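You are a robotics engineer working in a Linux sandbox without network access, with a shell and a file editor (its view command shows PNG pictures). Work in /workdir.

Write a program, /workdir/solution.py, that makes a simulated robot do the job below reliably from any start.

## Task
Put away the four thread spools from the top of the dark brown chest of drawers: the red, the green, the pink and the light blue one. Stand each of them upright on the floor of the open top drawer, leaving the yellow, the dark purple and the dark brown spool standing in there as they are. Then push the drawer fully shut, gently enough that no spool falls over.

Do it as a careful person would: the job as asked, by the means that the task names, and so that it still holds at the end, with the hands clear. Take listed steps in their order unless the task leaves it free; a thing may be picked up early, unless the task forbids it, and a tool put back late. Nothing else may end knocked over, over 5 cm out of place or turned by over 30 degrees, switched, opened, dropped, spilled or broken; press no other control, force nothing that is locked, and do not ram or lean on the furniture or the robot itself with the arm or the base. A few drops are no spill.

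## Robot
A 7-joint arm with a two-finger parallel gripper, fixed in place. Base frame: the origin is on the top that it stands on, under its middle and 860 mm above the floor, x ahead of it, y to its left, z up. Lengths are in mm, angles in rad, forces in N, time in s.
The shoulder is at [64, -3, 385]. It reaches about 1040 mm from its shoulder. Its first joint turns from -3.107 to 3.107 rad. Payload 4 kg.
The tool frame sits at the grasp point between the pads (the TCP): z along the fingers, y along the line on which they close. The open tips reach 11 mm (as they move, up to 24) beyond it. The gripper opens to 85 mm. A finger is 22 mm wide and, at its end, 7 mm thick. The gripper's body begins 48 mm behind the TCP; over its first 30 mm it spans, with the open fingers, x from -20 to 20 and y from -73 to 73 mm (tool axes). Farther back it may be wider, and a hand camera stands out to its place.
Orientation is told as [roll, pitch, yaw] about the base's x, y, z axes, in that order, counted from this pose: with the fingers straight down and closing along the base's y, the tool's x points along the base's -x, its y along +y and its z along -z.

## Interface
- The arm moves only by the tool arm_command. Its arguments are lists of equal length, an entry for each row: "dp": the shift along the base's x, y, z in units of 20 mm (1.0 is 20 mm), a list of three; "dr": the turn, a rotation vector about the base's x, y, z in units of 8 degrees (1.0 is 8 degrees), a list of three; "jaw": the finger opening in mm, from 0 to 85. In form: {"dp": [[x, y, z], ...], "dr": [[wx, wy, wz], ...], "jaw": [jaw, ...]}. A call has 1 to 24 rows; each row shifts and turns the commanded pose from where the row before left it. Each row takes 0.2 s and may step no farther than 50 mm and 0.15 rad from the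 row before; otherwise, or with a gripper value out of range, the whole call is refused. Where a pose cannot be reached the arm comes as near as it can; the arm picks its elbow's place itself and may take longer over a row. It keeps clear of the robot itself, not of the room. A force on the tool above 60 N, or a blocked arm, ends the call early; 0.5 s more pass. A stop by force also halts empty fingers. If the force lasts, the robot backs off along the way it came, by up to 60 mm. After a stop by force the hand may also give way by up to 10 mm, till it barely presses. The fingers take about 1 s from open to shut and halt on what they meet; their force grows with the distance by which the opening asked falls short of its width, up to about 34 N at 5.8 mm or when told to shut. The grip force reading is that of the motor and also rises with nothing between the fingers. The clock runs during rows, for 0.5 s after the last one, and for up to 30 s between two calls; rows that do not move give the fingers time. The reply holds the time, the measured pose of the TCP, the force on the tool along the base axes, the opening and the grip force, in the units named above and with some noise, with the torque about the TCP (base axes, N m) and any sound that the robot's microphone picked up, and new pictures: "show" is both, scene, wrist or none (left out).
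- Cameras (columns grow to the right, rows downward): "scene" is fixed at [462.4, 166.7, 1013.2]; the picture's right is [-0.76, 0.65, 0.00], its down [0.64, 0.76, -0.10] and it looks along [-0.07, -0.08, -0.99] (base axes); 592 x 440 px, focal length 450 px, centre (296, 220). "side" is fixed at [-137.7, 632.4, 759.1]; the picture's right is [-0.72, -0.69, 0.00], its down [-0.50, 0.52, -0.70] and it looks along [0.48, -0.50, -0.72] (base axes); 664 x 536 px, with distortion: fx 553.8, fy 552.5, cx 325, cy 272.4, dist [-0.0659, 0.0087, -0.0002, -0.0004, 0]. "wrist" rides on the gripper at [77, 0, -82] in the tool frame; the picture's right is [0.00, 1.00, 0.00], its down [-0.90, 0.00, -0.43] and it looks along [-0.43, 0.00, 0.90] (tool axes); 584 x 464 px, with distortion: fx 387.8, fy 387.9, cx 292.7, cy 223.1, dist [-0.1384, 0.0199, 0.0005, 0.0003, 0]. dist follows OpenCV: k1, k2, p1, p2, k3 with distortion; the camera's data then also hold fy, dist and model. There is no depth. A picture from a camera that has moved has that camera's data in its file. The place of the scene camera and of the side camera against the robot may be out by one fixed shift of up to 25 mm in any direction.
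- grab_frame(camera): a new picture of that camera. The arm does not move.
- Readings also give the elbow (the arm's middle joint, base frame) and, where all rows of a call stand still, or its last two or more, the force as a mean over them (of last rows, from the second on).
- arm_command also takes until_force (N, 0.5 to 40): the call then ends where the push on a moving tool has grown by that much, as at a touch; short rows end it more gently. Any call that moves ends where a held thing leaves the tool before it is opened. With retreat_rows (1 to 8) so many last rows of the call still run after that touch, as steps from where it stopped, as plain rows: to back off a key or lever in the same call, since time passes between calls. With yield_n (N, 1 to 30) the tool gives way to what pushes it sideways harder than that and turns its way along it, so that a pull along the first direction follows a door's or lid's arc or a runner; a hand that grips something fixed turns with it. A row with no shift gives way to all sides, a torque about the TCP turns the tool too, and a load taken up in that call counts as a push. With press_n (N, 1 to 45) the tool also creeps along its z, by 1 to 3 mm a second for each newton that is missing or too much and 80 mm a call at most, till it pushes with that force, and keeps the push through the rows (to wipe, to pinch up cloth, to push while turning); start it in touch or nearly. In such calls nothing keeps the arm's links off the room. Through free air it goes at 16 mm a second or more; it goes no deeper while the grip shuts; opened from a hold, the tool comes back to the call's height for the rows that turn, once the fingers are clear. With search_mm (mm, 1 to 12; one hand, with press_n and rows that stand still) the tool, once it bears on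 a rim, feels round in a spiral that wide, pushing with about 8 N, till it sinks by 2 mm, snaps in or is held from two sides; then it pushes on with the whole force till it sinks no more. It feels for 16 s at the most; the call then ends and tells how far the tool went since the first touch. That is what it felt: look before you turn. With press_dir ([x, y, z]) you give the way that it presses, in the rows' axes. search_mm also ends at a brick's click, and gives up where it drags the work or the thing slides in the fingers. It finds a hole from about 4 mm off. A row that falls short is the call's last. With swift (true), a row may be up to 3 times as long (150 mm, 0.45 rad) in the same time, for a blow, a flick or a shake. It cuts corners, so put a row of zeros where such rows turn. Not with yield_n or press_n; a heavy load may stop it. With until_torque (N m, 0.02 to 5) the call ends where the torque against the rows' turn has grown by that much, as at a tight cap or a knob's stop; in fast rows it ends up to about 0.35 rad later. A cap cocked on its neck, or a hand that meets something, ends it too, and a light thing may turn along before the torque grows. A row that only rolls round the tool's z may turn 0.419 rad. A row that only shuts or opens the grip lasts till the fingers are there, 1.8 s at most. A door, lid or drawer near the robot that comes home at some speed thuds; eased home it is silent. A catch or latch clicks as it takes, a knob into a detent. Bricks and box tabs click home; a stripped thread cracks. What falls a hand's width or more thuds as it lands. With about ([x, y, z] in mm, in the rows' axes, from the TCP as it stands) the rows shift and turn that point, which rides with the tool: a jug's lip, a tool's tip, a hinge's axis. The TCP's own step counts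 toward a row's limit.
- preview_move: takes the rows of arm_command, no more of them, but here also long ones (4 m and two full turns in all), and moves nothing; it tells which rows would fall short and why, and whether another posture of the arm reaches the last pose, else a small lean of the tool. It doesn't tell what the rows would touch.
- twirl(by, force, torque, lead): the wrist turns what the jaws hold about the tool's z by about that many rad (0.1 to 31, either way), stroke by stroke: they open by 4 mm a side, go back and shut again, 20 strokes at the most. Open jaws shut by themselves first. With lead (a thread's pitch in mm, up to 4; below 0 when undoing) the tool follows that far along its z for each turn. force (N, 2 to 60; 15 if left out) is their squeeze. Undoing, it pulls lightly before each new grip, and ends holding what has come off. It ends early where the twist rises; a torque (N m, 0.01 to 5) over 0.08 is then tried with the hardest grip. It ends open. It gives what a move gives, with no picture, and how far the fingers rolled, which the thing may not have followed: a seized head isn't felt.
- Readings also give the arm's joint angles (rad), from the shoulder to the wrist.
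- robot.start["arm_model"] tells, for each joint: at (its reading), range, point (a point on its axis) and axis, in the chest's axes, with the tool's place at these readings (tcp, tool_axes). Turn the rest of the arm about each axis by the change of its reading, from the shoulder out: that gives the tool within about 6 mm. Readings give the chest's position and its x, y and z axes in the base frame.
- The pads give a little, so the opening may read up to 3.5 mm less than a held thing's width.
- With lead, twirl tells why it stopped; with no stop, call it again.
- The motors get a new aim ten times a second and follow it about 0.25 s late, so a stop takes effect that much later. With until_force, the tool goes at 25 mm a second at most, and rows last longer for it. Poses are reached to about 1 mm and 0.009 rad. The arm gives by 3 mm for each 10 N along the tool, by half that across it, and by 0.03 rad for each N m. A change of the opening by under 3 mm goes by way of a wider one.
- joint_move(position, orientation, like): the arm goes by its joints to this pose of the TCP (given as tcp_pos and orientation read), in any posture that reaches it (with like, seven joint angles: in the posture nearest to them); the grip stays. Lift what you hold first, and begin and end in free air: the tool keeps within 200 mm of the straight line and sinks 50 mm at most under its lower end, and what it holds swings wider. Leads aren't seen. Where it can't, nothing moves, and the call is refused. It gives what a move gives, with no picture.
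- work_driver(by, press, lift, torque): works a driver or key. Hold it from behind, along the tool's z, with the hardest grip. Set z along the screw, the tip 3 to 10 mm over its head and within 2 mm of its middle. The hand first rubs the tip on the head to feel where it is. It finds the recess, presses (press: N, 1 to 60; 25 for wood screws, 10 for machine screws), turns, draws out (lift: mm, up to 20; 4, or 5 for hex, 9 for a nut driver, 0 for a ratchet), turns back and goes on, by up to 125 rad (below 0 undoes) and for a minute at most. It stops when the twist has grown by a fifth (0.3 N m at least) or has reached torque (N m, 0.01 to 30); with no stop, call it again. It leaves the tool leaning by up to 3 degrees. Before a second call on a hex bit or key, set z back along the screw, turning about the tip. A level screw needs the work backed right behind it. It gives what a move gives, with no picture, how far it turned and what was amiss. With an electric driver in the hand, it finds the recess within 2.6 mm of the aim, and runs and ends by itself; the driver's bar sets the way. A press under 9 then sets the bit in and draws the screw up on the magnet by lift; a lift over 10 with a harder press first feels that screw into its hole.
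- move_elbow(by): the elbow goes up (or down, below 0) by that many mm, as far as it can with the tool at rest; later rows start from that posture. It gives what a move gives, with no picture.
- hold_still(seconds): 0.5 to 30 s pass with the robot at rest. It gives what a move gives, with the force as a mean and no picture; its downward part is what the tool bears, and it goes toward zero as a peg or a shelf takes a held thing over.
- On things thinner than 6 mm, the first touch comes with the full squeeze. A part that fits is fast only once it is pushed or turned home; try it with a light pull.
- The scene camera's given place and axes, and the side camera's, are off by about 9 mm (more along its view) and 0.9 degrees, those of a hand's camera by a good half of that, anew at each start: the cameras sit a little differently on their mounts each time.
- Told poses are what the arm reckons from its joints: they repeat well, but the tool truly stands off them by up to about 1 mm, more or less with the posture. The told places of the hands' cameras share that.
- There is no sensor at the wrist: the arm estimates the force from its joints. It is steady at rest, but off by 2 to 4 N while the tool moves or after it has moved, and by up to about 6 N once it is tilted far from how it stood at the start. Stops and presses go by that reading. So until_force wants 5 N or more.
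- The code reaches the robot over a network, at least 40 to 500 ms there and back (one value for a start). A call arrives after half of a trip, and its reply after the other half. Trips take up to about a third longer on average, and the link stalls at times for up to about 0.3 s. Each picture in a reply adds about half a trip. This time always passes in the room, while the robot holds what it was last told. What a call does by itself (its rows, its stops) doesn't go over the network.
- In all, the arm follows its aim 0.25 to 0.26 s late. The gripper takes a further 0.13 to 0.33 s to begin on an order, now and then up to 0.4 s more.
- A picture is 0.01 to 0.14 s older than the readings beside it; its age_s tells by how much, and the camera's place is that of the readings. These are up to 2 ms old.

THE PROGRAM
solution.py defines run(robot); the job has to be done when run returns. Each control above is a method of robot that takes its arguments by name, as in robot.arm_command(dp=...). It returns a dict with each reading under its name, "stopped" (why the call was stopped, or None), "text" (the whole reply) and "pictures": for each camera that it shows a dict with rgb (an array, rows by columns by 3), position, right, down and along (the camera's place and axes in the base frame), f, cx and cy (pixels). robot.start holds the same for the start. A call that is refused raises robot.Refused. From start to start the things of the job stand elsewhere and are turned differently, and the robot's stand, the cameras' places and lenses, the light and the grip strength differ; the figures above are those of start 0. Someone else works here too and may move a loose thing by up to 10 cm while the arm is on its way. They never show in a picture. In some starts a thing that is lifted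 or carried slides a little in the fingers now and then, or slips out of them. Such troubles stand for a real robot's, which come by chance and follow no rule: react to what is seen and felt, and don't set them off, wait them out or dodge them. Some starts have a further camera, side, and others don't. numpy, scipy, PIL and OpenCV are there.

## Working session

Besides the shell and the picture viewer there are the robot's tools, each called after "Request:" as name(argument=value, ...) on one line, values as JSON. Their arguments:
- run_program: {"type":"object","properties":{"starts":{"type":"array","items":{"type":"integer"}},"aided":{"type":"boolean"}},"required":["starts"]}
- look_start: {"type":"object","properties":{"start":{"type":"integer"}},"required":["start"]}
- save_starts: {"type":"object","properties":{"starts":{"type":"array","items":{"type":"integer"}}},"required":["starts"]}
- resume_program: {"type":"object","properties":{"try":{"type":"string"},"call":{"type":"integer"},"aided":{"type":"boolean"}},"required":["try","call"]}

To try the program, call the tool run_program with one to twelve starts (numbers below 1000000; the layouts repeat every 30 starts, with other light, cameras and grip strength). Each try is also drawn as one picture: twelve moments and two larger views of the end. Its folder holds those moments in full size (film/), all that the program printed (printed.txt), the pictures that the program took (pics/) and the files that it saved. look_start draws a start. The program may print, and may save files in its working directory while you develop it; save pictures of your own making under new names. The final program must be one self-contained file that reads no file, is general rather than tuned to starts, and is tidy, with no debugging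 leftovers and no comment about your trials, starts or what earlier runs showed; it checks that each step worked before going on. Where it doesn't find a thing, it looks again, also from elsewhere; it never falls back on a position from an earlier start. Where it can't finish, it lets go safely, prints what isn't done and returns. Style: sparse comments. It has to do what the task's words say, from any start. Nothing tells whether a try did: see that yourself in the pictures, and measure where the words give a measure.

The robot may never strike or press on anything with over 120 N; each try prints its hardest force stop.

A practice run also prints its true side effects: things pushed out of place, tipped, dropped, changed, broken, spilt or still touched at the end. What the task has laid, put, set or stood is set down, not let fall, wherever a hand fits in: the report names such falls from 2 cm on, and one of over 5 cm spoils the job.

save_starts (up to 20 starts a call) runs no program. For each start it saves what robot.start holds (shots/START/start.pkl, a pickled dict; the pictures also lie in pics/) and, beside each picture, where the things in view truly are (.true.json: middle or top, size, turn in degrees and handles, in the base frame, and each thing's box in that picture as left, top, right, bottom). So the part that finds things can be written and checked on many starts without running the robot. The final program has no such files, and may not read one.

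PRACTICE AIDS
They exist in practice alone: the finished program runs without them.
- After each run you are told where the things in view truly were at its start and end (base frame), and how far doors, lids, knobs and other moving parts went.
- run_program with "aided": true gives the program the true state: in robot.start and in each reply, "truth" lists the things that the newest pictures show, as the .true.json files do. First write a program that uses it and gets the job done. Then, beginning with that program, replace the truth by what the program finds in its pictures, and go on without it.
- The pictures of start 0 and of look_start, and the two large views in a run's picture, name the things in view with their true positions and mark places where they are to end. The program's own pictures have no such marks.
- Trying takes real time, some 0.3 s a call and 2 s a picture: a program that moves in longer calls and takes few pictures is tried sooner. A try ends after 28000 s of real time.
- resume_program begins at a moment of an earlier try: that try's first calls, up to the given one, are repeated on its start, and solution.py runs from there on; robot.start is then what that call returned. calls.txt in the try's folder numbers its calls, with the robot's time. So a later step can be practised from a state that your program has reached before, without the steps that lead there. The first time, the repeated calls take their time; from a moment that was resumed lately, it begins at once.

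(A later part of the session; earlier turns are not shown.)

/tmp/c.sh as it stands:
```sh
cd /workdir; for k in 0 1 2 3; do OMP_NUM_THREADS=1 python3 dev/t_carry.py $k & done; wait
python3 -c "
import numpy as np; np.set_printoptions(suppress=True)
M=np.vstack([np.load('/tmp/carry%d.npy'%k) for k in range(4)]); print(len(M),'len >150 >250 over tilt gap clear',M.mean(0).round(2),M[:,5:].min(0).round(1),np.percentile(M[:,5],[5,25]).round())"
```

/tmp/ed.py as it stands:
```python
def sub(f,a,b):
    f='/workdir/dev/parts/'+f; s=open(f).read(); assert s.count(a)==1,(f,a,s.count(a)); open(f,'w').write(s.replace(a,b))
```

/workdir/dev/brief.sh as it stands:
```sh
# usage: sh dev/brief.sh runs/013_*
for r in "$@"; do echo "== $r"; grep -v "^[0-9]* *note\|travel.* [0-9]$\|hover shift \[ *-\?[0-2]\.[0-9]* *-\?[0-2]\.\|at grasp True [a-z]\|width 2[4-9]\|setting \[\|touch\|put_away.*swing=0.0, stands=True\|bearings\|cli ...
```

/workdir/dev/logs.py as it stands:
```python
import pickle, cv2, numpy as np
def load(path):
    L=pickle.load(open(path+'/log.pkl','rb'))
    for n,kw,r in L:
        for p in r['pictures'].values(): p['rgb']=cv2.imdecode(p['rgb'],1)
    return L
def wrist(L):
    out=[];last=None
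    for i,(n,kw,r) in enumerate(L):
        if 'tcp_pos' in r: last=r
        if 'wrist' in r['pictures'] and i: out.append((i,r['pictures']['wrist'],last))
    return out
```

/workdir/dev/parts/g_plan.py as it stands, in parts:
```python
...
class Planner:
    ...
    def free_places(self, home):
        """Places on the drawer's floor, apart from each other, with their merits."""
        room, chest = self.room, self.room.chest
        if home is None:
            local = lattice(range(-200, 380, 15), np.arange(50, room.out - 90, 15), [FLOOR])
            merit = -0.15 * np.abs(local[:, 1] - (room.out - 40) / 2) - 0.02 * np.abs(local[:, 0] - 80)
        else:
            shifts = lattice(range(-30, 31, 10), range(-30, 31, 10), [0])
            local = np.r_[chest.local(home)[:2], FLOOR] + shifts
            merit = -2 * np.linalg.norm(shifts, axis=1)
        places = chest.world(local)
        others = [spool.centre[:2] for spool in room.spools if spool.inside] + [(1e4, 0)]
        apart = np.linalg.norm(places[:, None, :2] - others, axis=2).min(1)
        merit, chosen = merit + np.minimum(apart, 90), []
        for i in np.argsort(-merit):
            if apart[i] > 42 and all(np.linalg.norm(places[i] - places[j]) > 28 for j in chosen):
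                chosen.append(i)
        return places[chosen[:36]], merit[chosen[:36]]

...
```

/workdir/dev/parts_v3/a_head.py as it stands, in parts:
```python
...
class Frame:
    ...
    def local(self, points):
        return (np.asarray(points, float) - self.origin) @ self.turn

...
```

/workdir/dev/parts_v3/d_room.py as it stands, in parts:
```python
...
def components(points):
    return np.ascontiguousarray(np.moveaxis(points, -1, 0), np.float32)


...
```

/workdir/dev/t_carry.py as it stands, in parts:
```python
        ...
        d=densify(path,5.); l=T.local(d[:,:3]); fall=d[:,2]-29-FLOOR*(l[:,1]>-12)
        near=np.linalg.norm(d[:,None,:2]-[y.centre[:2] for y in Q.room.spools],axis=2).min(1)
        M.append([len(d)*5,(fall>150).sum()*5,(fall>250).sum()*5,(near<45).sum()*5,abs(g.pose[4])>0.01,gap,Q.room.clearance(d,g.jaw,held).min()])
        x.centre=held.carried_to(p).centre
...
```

Request:
run_program(starts=[151,152,155,156,158,161,162,167,169,171,172,178])

```text
start 151: the program ran to its end; ended at 229 s after 91 calls; force stops 0; side effects: none; picture: runs/016_start151/film.png
truly, at the start (base frame, mm): thread spool middle [390.0, -41.0, 23.0], turned 15.0 degrees; top chest drawer inside top [350.0, 193.0, -217.0], turned 180.0 degrees; thread spool middle [747.0, 37.0, 23.0], turned -147.0 degrees; thread spool middle [801.0, -98.0, 23.0], turned 129.0 degrees; thread spool middle [326.0, -128.0, 23.0], turned 97.0 degrees; top chest drawer middle [350.0, 256.0, -169.0], slid to 300.0 (shut 0.0, open 343.0); kettle lid middle [615.0, -121.0, 215.0], turned to -0.0 degrees (shut 0.0, open 82.0); kettle base plug middle [420.0, -338.0, 140.0], turned -180.0 degrees; kettle middle [587.0, -120.0, 114.0], turned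 -180.0 degrees; kettle base cord middle [478.0, -286.0, 23.0]; desk lamp plug middle [270.0, -338.0, 140.0], turned -180.0 degrees; kettle base middle [618.0, -120.0, 12.0], turned -180.0 degrees; kettle switch middle [563.0, -23.0, 38.0], turned to 0.0 degrees (shut 0.0, open 14.0); desk lamp cord middle [198.0, -226.0, 38.0]
truly, at the end (base frame, mm): thread spool middle [345.0, -65.0, -195.0], turned 30.0 degrees; thread spool middle [435.0, -66.0, -195.0], turned -148.0 degrees; thread spool middle [658.0, -65.0, -195.0], turned 129.0 degrees; thread spool middle [269.0, -19.0, -195.0], turned 96.0 degrees; top chest drawer middle [350.0, -44.0, -169.0], slid to -0.0 (shut 0.0, open 343.0); kettle switch middle [563.0, -23.0, 38.0], turned to 0.0 degrees (shut 0.0, open 14.0); kettle middle [587.0, -120.0, 114.0], turned -180.0 degrees; thread spool middle [180.0, -47.0, -195.0], turned 150.0 degrees; kettle base middle [618.0, -120.0, 12.0], turned -180.0 degrees; kettle lid middle [615.0, -121.0, 215.0], turned to -0.0 degrees (shut 0.0, open 82.0); thread spool middle [290.0, -137.0, -195.0], turned -12.0 degrees; desk lamp cord middle [198.0, -226.0, 38.0]; thread spool middle [560.0, -67.0, -195.0], turned 5.0 degrees
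truly, parts that move: top chest drawer slides from 0 (shut) to 343 (open) mm: 300 at the start, -0 to 300 on the way, -0 at the end; kettle lid turns from 0 (shut) to 82 (open) degrees: -0 at the start, -0 to -0 on the way, -0 at the end; kettle switch turns from 0 (shut) to 14 (open) degrees: 0 at the start, 0 to 0 on the way, 0 at the end; middle chest drawer slides from 0 (shut) to 343 (open) mm: 0 at the start, 0 to 0 on the way, 0 at the end
The spools stand in the drawer, and it is shut.

start 152: the program ran to its end; ended at 227 s after 94 calls; force stops 0; side effects: none; picture: runs/016_start152/film.png
truly, at the start (base frame, mm): thread spool middle [342.0, 433.0, 23.0], turned -121.0 degrees; top chest drawer inside top [111.0, 384.0, -217.0], turned -135.0 degrees; thread spool middle [319.0, 264.0, 23.0], turned 67.0 degrees; thread spool middle [416.0, 431.0, 23.0], turned -79.0 degrees; thread spool middle [315.0, 150.0, 23.0], turned 91.0 degrees; top chest drawer middle [66.0, 429.0, -169.0], slid to 300.0 (shut 0.0, open 343.0); kettle lid middle [520.0, 349.0, 215.0], turned to -0.0 degrees (shut 0.0, open 82.0); kettle middle [500.0, 330.0, 114.0], turned -135.0 degrees; kettle switch middle [414.0, 381.0, 38.0], turned to 0.0 degrees (shut 0.0, open 14.0); kettle base middle [522.0, 352.0, 12.0], turned -135.0 degrees; kettle base plug middle [536.0, 58.0, 140.0], turned -135.0 degrees; kettle base cord middle [540.0, 136.0, 23.0]; desk lamp plug middle [430.0, -48.0, 140.0], turned -135.0 degrees
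truly, at the end (base frame, mm): thread spool middle [354.0, 260.0, -195.0], turned -134.0 degrees; thread spool middle [531.0, 400.0, -195.0], turned 123.0 degrees; thread spool middle [288.0, 199.0, -195.0], turned -97.0 degrees; thread spool middle [216.0, 165.0, -195.0], turned 77.0 degrees; top chest drawer middle [279.0, 216.0, -169.0], slid to -0.0 (shut 0.0, open 343.0); kettle switch middle [414.0, 381.0, 38.0], turned to 0.0 degrees (shut 0.0, open 14.0); kettle middle [500.0, 330.0, 114.0], turned -135.0 degrees; thread spool middle [161.0, 94.0, -195.0], turned -165.0 degrees; kettle base middle [522.0, 352.0, 12.0], turned -135.0 degrees; kettle lid middle [520.0, 349.0, 215.0], turned to -0.0 degrees (shut 0.0, open 82.0); thread spool middle [302.0, 108.0, -195.0], turned 33.0 degrees; desk lamp cord middle [300.0, -20.0, 38.0]; thread spool middle [443.0, 349.0, -195.0], turned 50.0 degrees
truly, parts that move: top chest drawer slides from 0 (shut) to 343 (open) mm: 300 at the start, -0 to 300 on the way, -0 at the end; kettle lid turns from 0 (shut) to 82 (open) degrees: -0 at the start, -0 to -0 on the way, -0 at the end; kettle switch turns from 0 (shut) to 14 (open) degrees: 0 at the start, 0 to 0 on the way, 0 at the end; middle chest drawer slides from 0 (shut) to 343 (open) mm: 0 at the start, 0 to 0 on the way, 0 at the end; desk lamp switch slides from 0 (shut) to 2 (open) mm: -0 at the start, -0 to -0 on the way, -0 at the end
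The spools stand in the drawer, and it is shut.

start 155: the program ran to its end; ended at 286 s after 131 calls; force stops 0; side effects: none; picture: runs/016_start155/film.png
truly, at the start (base frame, mm): thread spool middle [330.0, 261.0, 23.0], turned -104.0 degrees; top chest drawer inside top [111.0, 384.0, -217.0], turned -135.0 degrees; thread spool middle [175.0, 208.0, 23.0], turned 129.0 degrees; thread spool middle [542.0, 581.0, 23.0], turned -21.0 degrees; thread spool middle [234.0, 281.0, 23.0], turned 16.0 degrees; top chest drawer middle [66.0, 429.0, -169.0], slid to 300.0 (shut 0.0, open 343.0); kettle switch middle [414.0, 381.0, 38.0], turned to 0.0 degrees (shut 0.0, open 14.0); kettle lid middle [520.0, 349.0, 215.0], turned to -0.0 degrees (shut 0.0, open 82.0); kettle middle [500.0, 330.0, 114.0], turned -135.0 degrees; thread spool middle [231.0, 561.0, -195.0], turned 50.0 degrees
truly, at the end (base frame, mm): thread spool middle [575.0, 445.0, -195.0], turned -97.0 degrees; thread spool middle [289.0, 199.0, -195.0], turned 147.0 degrees; thread spool middle [486.0, 480.0, -195.0], turned 157.0 degrees; thread spool middle [354.0, 263.0, -195.0], turned 31.0 degrees; top chest drawer middle [279.0, 216.0, -169.0], slid to -0.0 (shut 0.0, open 343.0); kettle switch middle [414.0, 381.0, 38.0], turned to 0.0 degrees (shut 0.0, open 14.0); kettle middle [500.0, 330.0, 114.0], turned -135.0 degrees; thread spool middle [161.0, 94.0, -195.0], turned -165.0 degrees; kettle base middle [522.0, 352.0, 12.0], turned -135.0 degrees; kettle lid middle [520.0, 349.0, 215.0], turned to -0.0 degrees (shut 0.0, open 82.0); thread spool middle [302.0, 108.0, -195.0], turned 33.0 degrees; thread spool middle [443.0, 349.0, -195.0],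 turned 50.0 degrees; desk lamp cord middle [300.0, -20.0, 38.0]
truly, parts that move: top chest drawer slides from 0 (shut) to 343 (open) mm: 300 at the start, -0 to 300 on the way, -0 at the end; kettle switch turns from 0 (shut) to 14 (open) degrees: 0 at the start, 0 to 0 on the way, 0 at the end; kettle lid turns from 0 (shut) to 82 (open) degrees: -0 at the start, -0 to -0 on the way, -0 at the end; middle chest drawer slides from 0 (shut) to 343 (open) mm: 0 at the start, 0 to 0 on the way, 0 at the end; desk lamp switch slides from 0 (shut) to 2 (open) mm: -0 at the start, -0 to -0 on the way, -0 at the end
The light blue spool slipped out of the fingers.
The spools stand in the drawer, and it is shut.

start 156: the program ran to its end; ended at 325 s after 150 calls; force stops 0; side effects: none; picture: runs/016_start156/film.png
truly, at the start (base frame, mm): thread spool middle [339.0, 43.0, 23.0], turned -83.0 degrees; top chest drawer inside top [350.0, 193.0, -217.0], turned 180.0 degrees; thread spool middle [442.0, -111.0, 23.0], turned 111.0 degrees; thread spool middle [461.0, 12.0, 23.0], turned 113.0 degrees; thread spool middle [332.0, 91.0, 23.0], turned -111.0 degrees; top chest drawer middle [350.0, 256.0, -169.0], slid to 300.0 (shut 0.0, open 343.0); kettle lid middle [614.0, -121.0, 215.0], turned to -0.0 degrees (shut 0.0, open 82.0); kettle middle [586.0, -120.0, 114.0], turned 180.0 degrees; kettle base plug middle [420.0, -338.0, 140.0], turned 180.0 degrees; kettle base cord middle [478.0, -286.0, 23.0]; kettle switch middle [562.0, -24.0, 38.0], turned to 0.0 degrees (shut 0.0, open 14.0); kettle base middle [618.0, -120.0, 12.0], turned 180.0 degrees; desk lamp plug middle [270.0, -338.0, 140.0], turned 180.0 degrees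; desk lamp cord middle [198.0, -226.0, 38.0]
truly, at the end (base frame, mm): thread spool middle [359.0, -62.0, -195.0], turned -112.0 degrees; thread spool middle [466.0, -123.0, -195.0], turned 97.0 degrees; thread spool middle [660.0, -64.0, -195.0], turned 127.0 degrees; thread spool middle [456.0, -29.0, -195.0], turned -157.0 degrees; top chest drawer middle [350.0, -44.0, -169.0], slid to -0.0 (shut 0.0, open 343.0); kettle switch middle [562.0, -24.0, 38.0], turned to 0.0 degrees (shut 0.0, open 14.0); kettle middle [586.0, -120.0, 114.0], turned 180.0 degrees; thread spool middle [180.0, -47.0, -195.0], turned 150.0 degrees; kettle base middle [618.0, -120.0, 12.0], turned 180.0 degrees; kettle lid middle [614.0, -121.0, 215.0], turned to -0.0 degrees (shut 0.0, open 82.0); thread spool middle [290.0, -137.0, -195.0], turned -12.0 degrees; desk lamp cord middle [198.0, -226.0, 38.0]; thread spool middle [560.0, -67.0, -195.0], turned 5.0 degrees
truly, parts that move: top chest drawer slides from 0 (shut) to 343 (open) mm: 300 at the start, -0 to 300 on the way, -0 at the end; kettle lid turns from 0 (shut) to 82 (open) degrees: -0 at the start, -0 to -0 on the way, -0 at the end; kettle switch turns from 0 (shut) to 14 (open) degrees: 0 at the start, 0 to 0 on the way, 0 at the end; middle chest drawer slides from 0 (shut) to 343 (open) mm: 0 at the start, 0 to 0 on the way, 0 at the end
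The pink spool slipped out of the fingers.
The light blue spool slipped out of the fingers.
The spools stand in the drawer, and it is shut.

start 158: the program ran to its end; ended at 250 s after 93 calls; force stops 0; side effects: none; picture: runs/016_start158/film.png
truly, at the start (base frame, mm): thread spool middle [750.0, -86.0, 23.0], turned 3.0 degrees; top chest drawer inside top [350.0, 193.0, -217.0], turned 180.0 degrees; thread spool middle [812.0, 87.0, 23.0], turned -93.0 degrees; thread spool middle [793.0, 1.0, 23.0], turned 30.0 degrees; thread spool middle [630.0, 3.0, 23.0], turned -119.0 degrees; top chest drawer middle [350.0, 256.0, -169.0], slid to 300.0 (shut 0.0, open 343.0); kettle lid middle [614.0, -121.0, 215.0], turned to -0.0 degrees (shut 0.0, open 82.0); kettle switch middle [562.0, -24.0, 38.0], turned to 0.0 degrees (shut 0.0, open 14.0); kettle middle [586.0, -120.0, 114.0], turned 180.0 degrees
truly, at the end (base frame, mm): thread spool middle [250.0, -63.0, -195.0], turned 169.0 degrees; thread spool middle [434.0, -63.0, -195.0], turned -93.0 degrees; thread spool middle [659.0, -63.0, -195.0], turned 59.0 degrees; thread spool middle [343.0, -48.0, -195.0], turned -103.0 degrees; top chest drawer middle [350.0, -44.0, -169.0], slid to -0.0 (shut 0.0, open 343.0); kettle switch middle [562.0, -24.0, 38.0], turned to 0.0 degrees (shut 0.0, open 14.0); kettle middle [586.0, -120.0, 114.0], turned 180.0 degrees; thread spool middle [180.0, -47.0, -195.0], turned 150.0 degrees; kettle base middle [618.0, -120.0, 12.0], turned 180.0 degrees; kettle lid middle [614.0, -121.0, 215.0], turned to -0.0 degrees (shut 0.0, open 82.0); thread spool middle [290.0, -137.0, -195.0], turned -12.0 degrees; desk lamp cord middle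 [198.0, -226.0, 38.0]; thread spool middle [560.0, -67.0, -195.0], turned 5.0 degrees
truly, parts that move: top chest drawer slides from 0 (shut) to 343 (open) mm: 300 at the start, -0 to 300 on the way, -0 at the end; kettle lid turns from 0 (shut) to 82 (open) degrees: -0 at the start, -0 to -0 on the way, -0 at the end; kettle switch turns from 0 (shut) to 14 (open) degrees: 0 at the start, 0 to 0 on the way, 0 at the end; middle chest drawer slides from 0 (shut) to 343 (open) mm: 0 at the start, 0 to 0 on the way, 0 at the end
The spools stand in the drawer, and it is shut.

start 161: the program ran to its end; ended at 219 s after 92 calls; force stops 0; side effects: none; picture: runs/016_start161/film.png
truly, at the start (base frame, mm): thread spool middle [383.0, 54.0, 23.0], turned 93.0 degrees; top chest drawer inside top [350.0, 193.0, -217.0], turned 180.0 degrees; thread spool middle [466.0, 54.0, 23.0], turned 157.0 degrees; thread spool middle [779.0, -177.0, 23.0], turned -48.0 degrees; thread spool middle [530.0, 78.0, 23.0], turned 162.0 degrees; top chest drawer middle [350.0, 256.0, -169.0], slid to 300.0 (shut 0.0, open 343.0); kettle lid middle [615.0, -121.0, 215.0], turned to -0.0 degrees (shut 0.0, open 82.0); kettle switch middle [563.0, -23.0, 38.0], turned to 0.0 degrees (shut 0.0, open 14.0); kettle middle [587.0, -120.0, 114.0], turned -180.0 degrees; kettle base middle [618.0, -120.0, 12.0], turned -180.0 degrees; kettle base plug middle [420.0, -338.0, 140.0], turned -180.0 degrees; kettle base cord middle [478.0, -286.0, 23.0]
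truly, at the end (base frame, mm): thread spool middle [659.0, -67.0, -195.0], turned 126.0 degrees; thread spool middle [345.0, -65.0, -195.0], turned 158.0 degrees; thread spool middle [269.0, -21.0, -195.0], turned -38.0 degrees; thread spool middle [436.0, -64.0, -195.0], turned -172.0 degrees; top chest drawer middle [350.0, -44.0, -169.0], slid to -0.0 (shut 0.0, open 343.0); kettle switch middle [563.0, -23.0, 38.0], turned to 0.0 degrees (shut 0.0, open 14.0); kettle middle [587.0, -120.0, 114.0], turned -180.0 degrees; thread spool middle [180.0, -47.0, -195.0], turned 150.0 degrees; kettle base middle [618.0, -120.0, 12.0], turned -180.0 degrees; kettle lid middle [615.0, -121.0, 215.0], turned to -0.0 degrees (shut 0.0, open 82.0); thread spool middle [290.0, -137.0, -195.0], turned -12.0 degrees; thread spool middle [560.0, -67.0, -195.0], turned 5.0 degrees; desk lamp cord middle [198.0, -226.0, 38.0]
truly, parts that move: top chest drawer slides from 0 (shut) to 343 (open) mm: 300 at the start, -0 to 300 on the way, -0 at the end; kettle lid turns from 0 (shut) to 82 (open) degrees: -0 at the start, -0 to -0 on the way, -0 at the end; kettle switch turns from 0 (shut) to 14 (open) degrees: 0 at the start, 0 to 0 on the way, 0 at the end; middle chest drawer slides from 0 (shut) to 343 (open) mm: 0 at the start, 0 to 0 on the way, 0 at the end
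The spools stand in the drawer, and it is shut.

start 162: the program ran to its end; ended at 255 s after 102 calls; force stops 0; side effects: none; picture: runs/016_start162/film.png
truly, at the start (base frame, mm): thread spool middle [365.0, -171.0, 23.0], turned 162.0 degrees; top chest drawer inside top [350.0, 193.0, -217.0], turned 180.0 degrees; thread spool middle [487.0, 93.0, 23.0], turned -157.0 degrees; thread spool middle [540.0, 32.0, 23.0], turned -11.0 degrees; thread spool middle [290.0, -98.0, 23.0], turned -136.0 degrees; top chest drawer middle [350.0, 256.0, -169.0], slid to 300.0 (shut 0.0, open 343.0); kettle lid middle [614.0, -121.0, 215.0], turned to -0.0 degrees (shut 0.0, open 82.0); kettle base plug middle [420.0, -338.0, 140.0], turned 180.0 degrees; kettle middle [586.0, -120.0, 114.0], turned 180.0 degrees; kettle base cord middle [478.0, -286.0, 23.0]; kettle switch middle [562.0, -24.0, 38.0], turned to 0.0 degrees (shut 0.0, open 14.0); kettle base middle [618.0, -120.0, 12.0], turned 180.0 degrees; desk lamp plug middle [270.0, -338.0, 140.0], turned 180.0 degrees; desk lamp cord middle [198.0, -226.0, 38.0]
truly, at the end (base frame, mm): thread spool middle [270.0, -3.0, -195.0], turned 133.0 degrees; thread spool middle [434.0, -65.0, -195.0], turned -143.0 degrees; thread spool middle [345.0, -64.0, -195.0], turned -11.0 degrees; thread spool middle [662.0, -65.0, -195.0], turned -126.0 degrees; top chest drawer middle [350.0, -44.0, -169.0], slid to -0.0 (shut 0.0, open 343.0); kettle switch middle [562.0, -24.0, 38.0], turned to 0.0 degrees (shut 0.0, open 14.0); kettle middle [586.0, -120.0, 114.0], turned 180.0 degrees; thread spool middle [180.0, -47.0, -195.0], turned 150.0 degrees; kettle base middle [618.0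, -120.0, 12.0], turned 180.0 degrees; kettle lid middle [614.0, -121.0, 215.0], turned to -0.0 degrees (shut 0.0, open 82.0); thread spool middle [290.0, -137.0, -195.0], turned -12.0 degrees; desk lamp cord middle [198.0, -226.0, 38.0]; thread spool middle [560.0, -67.0, -195.0], turned 5.0 degrees
truly, parts that move: top chest drawer slides from 0 (shut) to 343 (open) mm: 300 at the start, -0 to 300 on the way, -0 at the end; kettle lid turns from 0 (shut) to 82 (open) degrees: -0 at the start, -0 to -0 on the way, -0 at the end; kettle switch turns from 0 (shut) to 14 (open) degrees: 0 at the start, 0 to 0 on the way, 0 at the end; middle chest drawer slides from 0 (shut) to 343 (open) mm: 0 at the start, 0 to 0 on the way, 0 at the end
The spools stand in the drawer, and it is shut.

start 167: the program ran to its end; ended at 279 s after 120 calls; force stops 0; side effects: none; picture: runs/016_start167/film.png
truly, at the start (base frame, mm): thread spool middle [691.0, 53.0, 23.0], turned 156.0 degrees; top chest drawer inside top [350.0, 193.0, -217.0], turned 180.0 degrees; thread spool middle [689.0, 1.0, 23.0], turned 108.0 degrees; thread spool middle [792.0, -157.0, 23.0], turned -113.0 degrees; thread spool middle [402.0, -76.0, 23.0], turned 106.0 degrees; top chest drawer middle [350.0, 256.0, -169.0], slid to 300.0 (shut 0.0, open 343.0); kettle switch middle [562.0, -24.0, 38.0], turned to 0.0 degrees (shut 0.0, open 14.0); kettle lid middle [614.0, -121.0, 215.0], turned to -0.0 degrees (shut 0.0, open 82.0); kettle middle [586.0, -120.0, 114.0], turned 180.0 degrees; kettle base middle [618.0, -120.0, 12.0], turned 180.0 degrees; thread spool middle [560.0, 233.0, -195.0], turned 5.0 degrees
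truly, at the end (base frame, mm): thread spool middle [437.0, -65.0, -195.0], turned 170.0 degrees; thread spool middle [345.0, -67.0, -195.0], turned 123.0 degrees; thread spool middle [661.0, -66.0, -195.0], turned -98.0 degrees; thread spool middle [270.0, -21.0, -195.0], turned 112.0 degrees; top chest drawer middle [350.0, -44.0, -169.0], slid to -0.0 (shut 0.0, open 343.0); kettle switch middle [562.0, -24.0, 38.0], turned to 0.0 degrees (shut 0.0, open 14.0); kettle middle [586.0, -120.0, 114.0], turned 180.0 degrees; thread spool middle [180.0, -47.0, -195.0], turned 150.0 degrees; kettle base middle [618.0, -120.0, 12.0], turned 180.0 degrees; kettle lid middle [614.0, -121.0, 215.0], turned to -0.0 degrees (shut 0.0, open 82.0); thread spool middle [290.0, -137.0, -195.0], turned -12.0 degrees; thread spool middle [560.0, -67.0, -195.0], turned 5.0 degrees; desk lamp cord middle [198.0, -226.0, 38.0]
truly, parts that move: top chest drawer slides from 0 (shut) to 343 (open) mm: 300 at the start, -0 to 300 on the way, -0 at the end; kettle switch turns from 0 (shut) to 14 (open) degrees: 0 at the start, 0 to 0 on the way, 0 at the end; kettle lid turns from 0 (shut) to 82 (open) degrees: -0 at the start, -0 to -0 on the way, -0 at the end; middle chest drawer slides from 0 (shut) to 343 (open) mm: 0 at the start, 0 to 0 on the way, 0 at the end
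The pink spool slipped out of the fingers.
The spools stand in the drawer, and it is shut.

start 169: the program ran to its end; ended at 279 s after 119 calls; force stops 0; side effects: none; picture: runs/016_start169/film.png
truly, at the start (base frame, mm): thread spool middle [363.0, 458.0, 23.0], turned -157.0 degrees; top chest drawer inside top [111.0, 384.0, -217.0], turned -135.0 degrees; thread spool middle [370.0, 385.0, 23.0], turned -40.0 degrees; thread spool middle [593.0, 476.0, 23.0], turned 64.0 degrees; thread spool middle [165.0, 209.0, 23.0], turned 35.0 degrees; top chest drawer middle [66.0, 429.0, -169.0], slid to 300.0 (shut 0.0, open 343.0)
truly, at the end (base frame, mm): thread spool middle [353.0, 262.0, -195.0], turned -142.0 degrees; thread spool middle [289.0, 196.0, -195.0], turned -54.0 degrees; thread spool middle [532.0, 377.0, -195.0], turned 137.0 degrees; thread spool middle [526.0, 478.0, -195.0], turned -113.0 degrees; top chest drawer middle [279.0, 216.0, -169.0], slid to -0.0 (shut 0.0, open 343.0); kettle switch middle [414.0, 381.0, 38.0], turned to 0.0 degrees (shut 0.0, open 14.0); kettle middle [500.0, 330.0, 114.0], turned -135.0 degrees; thread spool middle [160.0, 94.0, -195.0], turned -165.0 degrees; kettle base middle [522.0, 352.0, 12.0], turned -135.0 degrees; kettle lid middle [520.0, 349.0, 215.0], turned to -0.0 degrees (shut 0.0, open 82.0); thread spool middle [302.0, 108.0, -195.0], turned 33.0 degrees; desk lamp cord middle [300.0, -20.0, 38.0]; thread spool middle [443.0, 349.0, -195.0], turned 50.0 degrees
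truly, parts that move: top chest drawer slides from 0 (shut) to 343 (open) mm: 300 at the start, -0 to 300 on the way, -0 at the end; kettle lid turns from 0 (shut) to 82 (open) degrees: -0 at the start, -0 to -0 on the way, -0 at the end; kettle switch turns from 0 (shut) to 14 (open) degrees: 0 at the start, 0 to 0 on the way, 0 at the end; middle chest drawer slides from 0 (shut) to 343 (open) mm: 0 at the start, 0 to 0 on the way, 0 at the end
The pink spool slipped out of the fingers.
The spools stand in the drawer, and it is shut.

start 171: the program ran to its end; ended at 238 s after 101 calls; force stops 0; side effects: none; picture: runs/016_start171/film.png
truly, at the start (base frame, mm): thread spool middle [255.0, 93.0, 23.0], turned 114.0 degrees; top chest drawer inside top [350.0, 193.0, -217.0], turned 180.0 degrees; thread spool middle [390.0, -47.0, 23.0], turned -37.0 degrees; thread spool middle [770.0, -15.0, 23.0], turned 174.0 degrees; thread spool middle [264.0, -90.0, 23.0], turned 69.0 degrees; top chest drawer middle [350.0, 256.0, -169.0], slid to 300.0 (shut 0.0, open 343.0); thread spool middle [290.0, 163.0, -195.0], turned -12.0 degrees; thread spool middle [180.0, 253.0, -195.0], turned 150.0 degrees; thread spool middle [560.0, 233.0, -195.0], turned 5.0 degrees; kettle switch middle [562.0, -24.0, 38.0], turned to 0.0 degrees (shut 0.0, open 14.0)
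truly, at the end (base frame, mm): thread spool middle [434.0, -66.0, -195.0], turned 130.0 degrees; thread spool middle [660.0, -65.0, -195.0], turned 7.0 degrees; thread spool middle [344.0, -66.0, -195.0], turned 173.0 degrees; thread spool middle [268.0, -22.0, -195.0], turned 70.0 degrees; top chest drawer middle [350.0, -44.0, -169.0], slid to -0.0 (shut 0.0, open 343.0); kettle switch middle [562.0, -24.0, 38.0], turned to 0.0 degrees (shut 0.0, open 14.0); kettle middle [586.0, -120.0, 114.0], turned 180.0 degrees; thread spool middle [180.0, -47.0, -195.0], turned 150.0 degrees; kettle base middle [618.0, -120.0, 12.0], turned 180.0 degrees; kettle lid middle [614.0, -121.0, 215.0], turned to -0.0 degrees (shut 0.0, open 82.0); thread spool middle [290.0, -137.0, -195.0], turned -12.0 degrees; desk lamp cord middle [198.0, -226.0, 38.0]; thread spool middle [560.0, -67.0, -195.0], turned 5.0 degrees
truly, parts that move: top chest drawer slides from 0 (shut) to 343 (open) mm: 300 at the start, -0 to 300 on the way, -0 at the end; kettle switch turns from 0 (shut) to 14 (open) degrees: 0 at the start, 0 to 0 on the way, 0 at the end; kettle lid turns from 0 (shut) to 82 (open) degrees: -0 at the start, -0 to -0 on the way, -0 at the end; middle chest drawer slides from 0 (shut) to 343 (open) mm: 0 at the start, 0 to 0 on the way, 0 at the end
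The spools stand in the drawer, and it is shut.

start 172: the program ran to its end; ended at 267 s after 125 calls; force stops 0; side effects: none; picture: runs/016_start172/film.png
truly, at the start (base frame, mm): thread spool middle [121.0, 234.0, 23.0], turned 123.0 degrees; top chest drawer inside top [76.0, 349.0, -217.0], turned -135.0 degrees; thread spool middle [548.0, 448.0, 23.0], turned -25.0 degrees; thread spool middle [458.0, 468.0, 23.0], turned -17.0 degrees; thread spool middle [299.0, 241.0, 23.0], turned 8.0 degrees; top chest drawer middle [31.0, 393.0, -169.0], slid to 300.0 (shut 0.0, open 343.0); kettle lid middle [484.0, 314.0, 215.0], turned to -0.0 degrees (shut 0.0, open 82.0); kettle middle [464.0, 295.0, 114.0], turned -135.0 degrees; kettle base plug middle [501.0, 23.0, 140.0], turned -135.0 degrees; kettle switch middle [379.0, 346.0, 38.0], turned to 0.0 degrees (shut 0.0, open 14.0); kettle base middle [486.0, 317.0, 12.0], turned -135.0 degrees; kettle base cord middle [505.0, 100.0, 23.0]; desk lamp plug middle [395.0, -83.0, 140.0], turned -135.0 degrees; desk lamp cord middle [264.0, -55.0, 38.0]
truly, at the end (base frame, mm): thread spool middle [257.0, 163.0, -195.0], turned 93.0 degrees; thread spool middle [172.0, 141.0, -195.0], turned -84.0 degrees; thread spool middle [330.0, 238.0, -195.0], turned 10.0 degrees; thread spool middle [478.0, 386.0, -195.0], turned 22.0 degrees; top chest drawer middle [243.0, 181.0, -169.0], slid to -0.0 (shut 0.0, open 343.0); kettle switch middle [379.0, 346.0, 38.0], turned to 0.0 degrees (shut 0.0, open 14.0); kettle middle [464.0, 295.0, 114.0], turned -135.0 degrees; thread spool middle [125.0, 59.0, -195.0], turned -165.0 degrees; kettle base middle [486.0, 317.0, 12.0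], turned -135.0 degrees; kettle lid middle [484.0, 314.0, 215.0], turned to -0.0 degrees (shut 0.0, open 82.0); thread spool middle [267.0, 73.0, -195.0], turned 33.0 degrees; thread spool middle [408.0, 313.0, -195.0], turned 50.0 degrees; desk lamp cord middle [264.0, -55.0, 38.0]
truly, parts that move: top chest drawer slides from 0 (shut) to 343 (open) mm: 300 at the start, -0 to 300 on the way, -0 at the end; kettle lid turns from 0 (shut) to 82 (open) degrees: -0 at the start, -0 to -0 on the way, -0 at the end; kettle switch turns from 0 (shut) to 14 (open) degrees: 0 at the start, 0 to 0 on the way, 0 at the end
The light blue spool slipped out of the fingers.
The spools stand in the drawer, and it is shut.

start 178: the program ran to its end; ended at 226 s after 101 calls; force stops 0; side effects: none; picture: runs/016_start178/film.png
truly, at the start (base frame, mm): thread spool middle [336.0, -103.0, 23.0], turned 8.0 degrees; top chest drawer inside top [350.0, 193.0, -217.0], turned 180.0 degrees; thread spool middle [765.0, 88.0, 23.0], turned 65.0 degrees; thread spool middle [576.0, 5.0, 23.0], turned 163.0 degrees; thread spool middle [332.0, -41.0, 23.0], turned -151.0 degrees; top chest drawer middle [350.0, 256.0, -169.0], slid to 300.0 (shut 0.0, open 343.0)
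truly, at the end (base frame, mm): thread spool middle [268.0, -50.0, -195.0], turned 23.0 degrees; thread spool middle [434.0, -66.0, -195.0], turned 68.0 degrees; thread spool middle [345.0, -51.0, -195.0], turned 147.0 degrees; thread spool middle [659.0, -66.0, -195.0], turned -135.0 degrees; top chest drawer middle [350.0, -44.0, -169.0], slid to -0.0 (shut 0.0, open 343.0); kettle switch middle [562.0, -24.0, 38.0], turned to 0.0 degrees (shut 0.0, open 14.0); kettle middle [586.0, -120.0, 114.0], turned 180.0 degrees; thread spool middle [180.0, -47.0, -195.0], turned 150.0 degrees; kettle base middle [618.0, -120.0, 12.0], turned 180.0 degrees; kettle lid middle [614.0, -121.0, 215.0], turned to -0.0 degrees (shut 0.0, open 82.0); thread spool middle [290.0, -137.0, -195.0], turned -12.0 degrees; desk lamp cord middle [198.0, -226.0, 38.0]; thread spool middle [560.0, -67.0, -195.0], turned 5.0 degrees
truly, parts that move: top chest drawer slides from 0 (shut) to 343 (open) mm: 300 at the start, -0 to 300 on the way, -0 at the end; kettle lid turns from 0 (shut) to 82 (open) degrees: -0 at the start, -0 to -0 on the way, -0 at the end; kettle switch turns from 0 (shut) to 14 (open) degrees: 0 at the start, 0 to 0 on the way, 0 at the end; middle chest drawer slides from 0 (shut) to 343 (open) mm: 0 at the start, 0 to 0 on the way, 0 at the end
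The spools stand in the drawer, and it is shut.
```

```bash
cd /workdir && python3 /tmp/slips.py | grep ^016; sh dev/brief.sh runs/016_* | grep -v "search\|STOP.*left\|thud\|lost near" | cut -c1-190; grep -h "touch" runs/01[56]_*/debug.txt | awk '{gsub(/[\[\]]/," "); print $5}' | sort -n | awk '{a[NR]=$1} END{print a[1],a[2],a[3],a[int(NR/2)],a[NR-3],a[NR-2],a[NR-1],a[NR]}'
```

```text
016_start155 43 w25.9 h0.79 t-0.14 v [  0.   0. -69.] w [0. 0. 0.]  light blue[79, 413, -62] -> ['[54, 390, -203]@-2.40']
016_start156 25 w25.9 h1.57 t0.00 v [ 30.  43. -55.] w [ 0.  0. -0.]  pink[422, 221, -67] -> ['[440, 251, -203]@1.23']
016_start156 96 w25.6 h0.00 t0.00 v [  0.  -0. -65.] w [ 0. -0. -0.]  light blue[269, 254, -115] -> ['[270, 263, -194]']
016_start167 66 w26.9 h0.03 t0.01 v [50. 17.  0.] w [0. 0. 0.]  pink[647, 74, 97] -> ['[626, 65, 22]']
== runs/016_start151
89   push 2.8 True  [-0.8, 1.3, -1.2]
== runs/016_start152
92   push 2.0 True  [0.7, -1.2, 1.4]
== runs/016_start155
43 recover
47 travel [ 92.74 462.41 290.     1.08  -0.1 ] None
47 regroup
47 travel [135.14 448.19 380.     0.65   0.  ] None
57 put_away light blue[54, 390, -203]@-2.40 ([  55.53266446,  391.10569206, -188.74668255,   -2.39659265,    0.34906585]), jaw=42, swing=np.float64(-1.3089969389957472), 
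74 regroup
74 travel [135.14 448.19 380.     0.87   0.  ] None
94 vacated red[331, 263, 22]
96 vacated red[331, 263, 22]
129   push 0.3 True  [0.5, -0.7, 0.2]
== runs/016_start156
25 recover
39 put_away pink[440, 251, -203]@1.23 ([ 446.33215623,  248.88878875, -191.09756458,    5.93738898,    0.        ]), jaw=58, swing=0.0, stands=False)
46   width 44.9
54 put_away pink[284, 284, -203]@-0.01 ([ 285.28036005,  284.06328081, -189.02050639,   -0.015     ,    0.61086524]), jaw=42, swing=np.float64(-1.3089969389957472), stand
96 recover
148   push -1.3 True  [2.0, 0.6, 0.9]
== runs/016_start158
83 vacated pink[342, 252, -194]
91   push 1.0 True  [0.4, 0.2, -0.1]
== runs/016_start161
90   push 1.6 True  [-3.2, 0.6, 2.0]
== runs/016_start162
51 vacated pink[292, -99, 22]
100   push 1.8 True  [1.9, 0.3, 1.4]
== runs/016_start167
51 vacated pink[403, -78, 22]
66 recover
118   push 3.0 True  [-0.4, 0.5, -1.1]
== runs/016_start169
44 recover
54 put_away pink[69, 384, -203]@-2.13 ([  70.41354376,  385.73241553, -188.74668255,   -2.12659265,    0.34906585]), jaw=42, swing=np.float64(-1.3089969389957472), stands
57   hover shift [-3.3 -0.8 -0. ] 0.03
72 regroup
72 travel [133.47 443.22 380.     0.93   0.  ] None
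117   push 2.1 True  [-3.7, -0.3, -0.9]
== runs/016_start171
18 vacated red[254, 92, 22]
99   push 3.5 True  [0.2, 0.1, 0.4]
== runs/016_start172
2 travel [ 84.78 408.95 380.     4.09   0.  ] None
34 vacated light blue[461, 468, 22]
50 recover
122   push 3.3 True  [-0.7, -1.1, -0.7]
== runs/016_start178
18 vacated green[766, 85, 22]
99   push 2.6 True  [0.2, 1.5, 1.0]
-6.6 -6. -4.2 -0.5 5.6 29.7 40.6 44.
```

```bash
cd /workdir && grep "touch" runs/01[56]_*/debug.txt | awk '{l=$0; gsub(/[\[\]]/," "); if ($5>4 || $5<-4) print l}'; for r in 169 172; do sed -n '/^3[6-9] /,/^5[5-9] /p' runs/016_start$r/debug.txt | cut -c1-200; done; cat > /tmp/a.py <<'E'
import sys; sys.path.insert(0,'/workdir/dev')
import logs, numpy as np
for run,a,b in (('runs/016_start169',38,45),('runs/016_start172',44,51)):
  L=logs.load(run)
  for i in range(a,b):
    n,kw,r=L[i]
    print(i,n,{k:(len(v) if isinstance(v,list) else v) for k,v in kw.items()}, r.get('tcp_pos'), r.get('wrist_force'), r.get('grip_width'), (r.get('stopped') or '')[:50])
E
python3 /tmp/a.py
```

```text
runs/015_start135/debug.txt:72   touch [-0.5  0.1 29.7 -0.  -0. ] 26.0
runs/015_start135/debug.txt:94   touch [ 0.2  0.3 -4.2  0.   0. ] 26.0
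runs/016_start152/debug.txt:46   touch [ 0.6  0.9 -6.6 -0.  -0. ] 25.9
runs/016_start156/debug.txt:51   touch [ 0.2  0.1  4.4 -6.3 -0. ] 44.9
runs/016_start156/debug.txt:81   touch [-0.7 -0.3 -6.  -0.   0. ] 25.6
runs/016_start156/debug.txt:96   touch [ 0.7  0.3 44.   0.   0. ] 18.0
runs/016_start161/debug.txt:79   touch [ 0.3  0.4  5.6 -0.   0. ] 25.9
runs/016_start169/debug.txt:44   touch [ 0.1 -0.3 40.6  0.   0. ] 21.2
38   at grasp True pink [ 0.28 -0.23  0.6   0.01  0.  ]
39   width 26.0
40   setting [  77.23  408.16 -187.3     1.31    0.42]
40 travel [ 77.23 408.16 -82.3    1.31   0.42] 5
43 note [dark brown[-51, 305, -194]]
44   touch [ 0.1 -0.3 40.6  0.   0. ] 21.2
44 recover
44   lost near pink[77, 408, -128]
47 note [pink[66, 384, -203]@-2.10]
48 travel [ 91.06 457.43 290.     1.08  -0.1 ] 2
50 note [dark brown[-51, 304, -194], dark purple[91, 319, -194], red[142, 472, -194], yellow[232, 558, -194], pink[67, 383, -203]@-2.08]
50 travel [261.01 612.73 290.     0.28  -0.2 ] 2
52 note [green[370, 384, 22], dark brown[-49, 306, -194], dark purple[92, 320, -194], red[143, 473, -194], yellow[233, 559, -194], pink[69, 384, -203]@-2.13]
52 travel [550.69 463.8  310.     0.78  -0.3 ] 2
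54 note [green[370, 384, 22], light blue[593, 474, 22]]
54 search [dark brown[-49, 306, -194], dark purple[92, 320, -194], yellow[233, 559, -194], green[370, 384, 22], light blue[593, 474, 22], red[143, 473, -194], pink[69, 384, -203]@-2.13]
54 put_away pink[69, 384, -203]@-2.13 Grasp(pose=array([  70.41354376,  385.73241553, -188.74668255,   -2.12659265,    0.34906585]), jaw=42, swing=np.float64(-1.3089969389957472), stands=True)
54 travel [  56.88  363.94 -118.27   -2.13    0.35] 5
57 note [dark purple[89, 319, -194], red[141, 473, -194], pink[66, 383, -203]@-2.10]
36 note [dark brown[-85, 273, -194], dark purple[56, 286, -194], red[46, 376, -194], yellow[198, 527, -194]]
36 travel [228.36 580.11 290.     0.28  -0.2 ] 2
38 note [light blue[405, 499, 22], dark brown[-84, 274, -194], red[47, 377, -194], yellow[198, 528, -194]]
38 travel [518.07 431.22 310.     0.78  -0.3 ] 2
40 note [light blue[405, 499, 22], green[551, 447, 22]]
40 travel [433.06 318.2  380.     0.88  -0.2 ] 2
42 note [pink[301, 241, 22], light blue[405, 500, 22], green[551, 448, 22], yellow[199, 527, -194]]
42 search [dark brown[-84, 274, -194], dark purple[56, 286, -194], yellow[199, 527, -194], green[551, 448, 22], pink[301, 241, 22], red[47, 377, -194], light blue[405, 500, 22]]
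42 put_away light blue[405, 500, 22] Grasp(pose=array([405.14739369, 499.84459144,  29.        ,   1.04719755,   0.        ]), jaw=50, swing=0.0, stands=True)
42 travel [405.15 499.84 104.     1.05   0.  ] 4
44 note [light blue[404, 498, 22], yellow[198, 526, -194]]
44   hover shift [-0.7 -1.9  0. ] 0.0
48   at grasp True light blue [ 0.11  0.47 -0.1   0.01  0.  ]
49   width 27.7
50 recover
50   lost near light blue[404, 498, 76]
53 note [light blue[406, 498, 22], yellow[198, 526, -194]]
54 travel [ 58.44 424.79 290.     1.08  -0.1 ] 2
56 note [dark brown[-86, 272, -194], dark purple[56, 286, -194], red[46, 376, -194], yellow[198, 526, -194]]
38 grab_frame {'camera': 'wrist'} None None None 
39 arm_command {'dp': 1, 'dr': 1, 'jaw': 1} [165.2, 207.0, 29.7] [0.4, 1.0, 0.4] 26.0 
40 arm_command {'dp': 9, 'dr': 9, 'jaw': 9} [194.9, 215.5, 97.6] [0.1, 0.6, -0.7] 26.0 
41 arm_command {'dp': 15, 'dr': 15, 'jaw': 15} [131.9, 353.1, 48.0] [2.2, 0.1, -1.9] 26.0 
42 arm_command {'dp': 15, 'dr': 15, 'jaw': 15} [77.1, 408.0, -82.2] [1.1, -1.3, -1.5] 26.0 
43 grab_frame {'camera': 'wrist'} None None None 
44 arm_command {'dp': 7, 'dr': 7, 'jaw': 7} [77.3, 407.9, -146.7] [0.1, -0.1, -1.2] 21.2 
44 grab_frame {'camera': 'wrist'} None None None 
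45 arm_command {'dp': 1, 'dr': 1, 'jaw': 1} [405.3, 497.2, 103.9] [0.8, -0.7, 0.9] 50.4 
46 arm_command {'dp': 4, 'dr': 4, 'jaw': 4} [404.1, 497.5, 73.7] [0.0, 0.7, 0.1] 50.4 
47 arm_command {'dp': 8, 'dr': 8, 'jaw': 8, 'until_force': 9} [404.6, 498.4, 28.9] [-0.1, 0.8, 1.1] 50.4 
48 grab_frame {'camera': 'wrist'} None None None 
49 arm_command {'dp': 1, 'dr': 1, 'jaw': 1} [404.6, 498.4, 29.1] [0.1, 0.7, 1.3] 27.7 
50 arm_command {'dp': 9, 'dr': 9, 'jaw': 9} [404.4, 497.8, 104.4] [0.4, 0.4, -0.6] 18.5 
```

```bash
cd /workdir && python3 - <<'E'
s=open('dev/t_carry.py').read()
s=s.replace("near=np.linalg.norm(d[:,None,:2]-[y.centre[:2] for y in Q.room.spools],axis=2).min(1)","near,near2=(np.linalg.norm(d[:,None,:2]-([y.centre[:2] for y in Q.room.spools if y.inside==k]+[(1e4,0)]),axis=2).min(1) for k in (True,False))")
s=s.replace("(near<45).sum()*5,","(near<35).sum()*5,(near<60).sum()*5,(near2<35).sum()*5,")
open('dev/t_carry.py','w').write(s)
s=open('/tmp/c.sh').read().replace("M[:,5:]","M[:,7:]").replace("M[:,5]","M[:,7]").replace("over tilt","in35 in60 top35 tilt"); open('/tmp/c.sh','w').write(s)
E
sh /tmp/c.sh; cp dev/parts/g_plan.py /tmp/g_before.py; python3 - <<'E'
exec(open('/tmp/ed.py').read())
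sub('g_plan.py','''        others = [spool.centre[:2] for spool in room.spools if spool.inside] + [(1e4, 0)]
        apart = np.linalg.norm(places[:, None, :2] - others, axis=2).min(1)
        merit, chosen = merit + np.minimum(apart, 90), []
''','''        others = chest.local([spool.centre for spool in room.spools if spool.inside] + [(1e4, 0, 0)])
        beside, beyond, _ = components(local[:, None] - others)
        apart, lane = (np.hypot(beside, gap).min(1) for gap in (beyond, np.minimum(beyond, 0)))
        merit, chosen = merit + np.minimum(apart, 90) + np.minimum(lane, 60), []
''')
E
sh /tmp/c.sh
```

```text
120 len >150 >250 in35 in60 top35 tilt gap clear [504.5  297.46 113.88  31.29  73.46   0.     0.18  26.84  28.15] [5.7 6.3] [11. 27.]
120 len >150 >250 in35 in60 top35 tilt gap clear [490.17 294.25 102.92  10.96  44.25   0.     0.18  26.84  27.26] [5.7 6.3] [11. 27.]
```

```bash
cd /workdir && diff -r dev/parts_v3 dev/parts | cut -c1-170; head -30 dev/t_lie.py | cut -c1-200
```

```text
diff -r dev/parts_v3/f_see.py dev/parts/f_see.py
104,105c104,105
< def lying_spools(view, room, standing):
<     """The spools that lie on their side in a picture, beside those known to stand."""
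---
> def other_spools(view, room, standing):
>     """The spools that show no top: they lie on their side or stand under the robot's plate."""
120,124c120,125
<                 spool, overlap = fit_thread(view, patch, free, centre, True)
<                 if overlap > 0.7 and view.sees(spool.rims()).mean() > 0.85:
<                     higher = view.eye + ray * (ground + HEIGHT / 2 - view.eye[2]) / ray[2]
<                     if overlap > fit_thread(view, patch, free, higher, False)[1] + 0.05:
<                         found.append(Spool(spool.centre, spool.axis, name, pixels))
---
>                 higher = view.eye + ray * (ground + HEIGHT / 2 - view.eye[2]) / ray[2]
>                 fits = fit_thread(view, patch, free, centre, True), fit_thread(view, patch, free, higher, False)
>                 (_, worse), (spool, overlap) = sorted(fits, key=lambda fit: fit[1])
>                 if (overlap > max(0.7, worse + 0.05) and view.sees(spool.rims()).mean() > 0.85
>                         and (not spool.upright or stand_distance(spool.centre[None] + 60 * UP)[0] < 30)):
>                     found.append(Spool(spool.centre, spool.axis, name, pixels))
130c131
<     return standing + lying_spools(view, room, standing)
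---
>     return standing + other_spools(view, room, standing)
diff -r dev/parts_v3/g_plan.py dev/parts/g_plan.py
17c17
<         turns = np.radians(lattice(range(0, 360, 15), range(-56, 41, 8)))
---
>         turns = np.radians(lattice(range(0, 360, 15), range(-64, 41, 8)))
19c19,20
<         return [(Grasp(poses, jaw, 0.0, True), merit - 14 * np.abs(turns[:, 1]))
---
>         lean = np.abs(turns[:, 1])
>         return [(Grasp(poses, jaw, 0.0, True), merit - 12 * (lean > 0) - 14 * lean)
75c76
<                     for u, v in ((ua, 110), (ub, 110), (100, 110), (ub, -10)):
---
>                     for u, v in ((ua, 110), (ub, 110), (100, 110), (ub, -30)):
82c83
<         """A path's length, with a toll for carrying a spool over others."""
---
>         """A path's length, with tolls for carrying a spool high above the ground or over others."""
84,87c85,90
<         others = [spool.centre[:2] for spool in self.room.spools]
<         if held is not None and others:
<             gaps = np.linalg.norm(densify(path, 25.0)[:, None, :2] - others, axis=2)
<             cost += 5 * np.maximum(60 - gaps.min(0), 0).sum()
---
>         if held is not None:
>             poses = densify(path, 15.0)
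>             ground = FLOOR * (self.room.chest.local(poses[:, :3])[:, 1] > -RADIUS)
>             cost += (poses[1:, 2] - ground[1:]) @ stride(poses[:-1], poses[1:]) / 80
>             for spool in self.room.spools:
>                 cost += 8 * max(60 - np.linalg.norm(poses[:, :2] - spool.centre[:2], axis=1).min(), 0)
142,144c145,148
<         others = [spool.centre[:2] for spool in room.spools if spool.inside] + [(1e4, 0)]
<         apart = np.linalg.norm(places[:, None, :2] - others, axis=2).min(1)
<         merit, chosen = merit + np.minimum(apart, 90), []
---
>         others = chest.local([spool.centre for spool in room.spools if spool.inside] + [(1e4, 0, 0)])
>         beside, beyond, _ = components(local[:, None] - others)
>         apart, lane = (np.hypot(beside, gap).min(1) for gap in (beyond, np.minimum(beyond, 0)))
>         merit, chosen = merit + np.minimum(apart, 90) + np.minimum(lane, 60), []
182a187,188
>             if stand_distance(np.array([held.carried_to(pose).rims() for pose in approach(grasp.pose)])).min() < 1:
>                 continue
diff -r dev/parts_v3/h_job.py dev/parts/h_job.py
18c18
<         self.attempts, self.awkward, self.fallen = Counter(), set(), set()
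---
>         self.attempts, self.awkward, self.fallen, self.vanished = Counter(), set(), set(), set()
89c89,90
<                 room.spools.remove(spool)
---
>                 self.vanished.add(spool)
>         self.vanished -= set(seen)
98c99
<             seen = (seen | set(self.note(view))) & set(room.spools)
---
>             seen = (seen | set(self.note(view))) - self.vanished
102c103
<         room.spools = [spool for spool in room.spools if spool in seen]
---
>         room.spools, self.vanished = [spool for spool in room.spools if spool in seen], set()
207c208
<         if arm.move(raised(pose, 25), 80) and arm.width > EMPTY:
---
>         if arm.move(raised(pose, 40), 80) and arm.width > EMPTY:
274a276,277
>             elif self.vanished:
>                 self.look_again(True)
# chain: relocate until a standing grasp exists
import sys; sys.argv=[sys.argv[0]]+sys.argv[1:]
src=open('/workdir/dev/t_plan.py').read().split("if __name__")[0]; exec(src)
n=int(sys.argv[1]); rng=np.random.default_rng(int(sys.argv[2])); cnt=Counter(); mode=sys.argv[3] if len(sys.argv)>3 else 'in'
for k in range(n):
    s=int(rng.integers(30)); arm,room,sp=world(s); P=Planner(arm,room); T=room.chest
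    for _ in range(rng.integers(4)):
        pl,w=P.free_places(None); room.spools.append(Spool(pl[rng.integers(3)]+UP*22.5))
    while True:
        if mode=='top': x=Spool(sp[rng.integers(4)]*[1,1,0]+UP*14+level(np.array(rng.uniform(0,7)))*rng.uniform(0,120),level(np.array(rng.uniform(0,7))))
        else: x=Spool(T.world([rng.normal(100,130),rng.normal(95,70),FLOOR+14]),level(np.array(rng.uniform(0,7))))
        if room.bears(x) and room.distance(x.rims()+UP*0.5,lift=20).min()>0: break
    room.spools.append(x); steps=[]; t=time.time()
    for _ in range(4):
        put(arm,T.pose(60,110,380,0.3,0))
        steps.append((T.local(x.centre).round()[:2].astype(int).tolist(),round(np.degrees(np.arctan2(*(x.axis@T.turn)[1::-1])))))
        g=P.plan_grasp(x,None)
        if g is None or g.stands: break
        hover=backed_off(g.pose,HOVER); _,q=P.route(arm.joints,arm.pose,hover,g.jaw,onward=[g.pose,hover]); held=x.in_hand(g.pose)
        p=Planner(arm,room.without(x)).plan_setting(q,hover,g,held,None); y=held.carried_to(p); x.centre,x.axis=y.centre,y.axis
    key='fail' if g is None else (len(steps) if g.stands else 'loop'); cnt[key]+=1
    if key not in (1,2) or time.time()-t>15: print(s,round(T.yaw,2),len(room.spools),key,steps,round(time.time()-t,1),flush=True)
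print(cnt)
```

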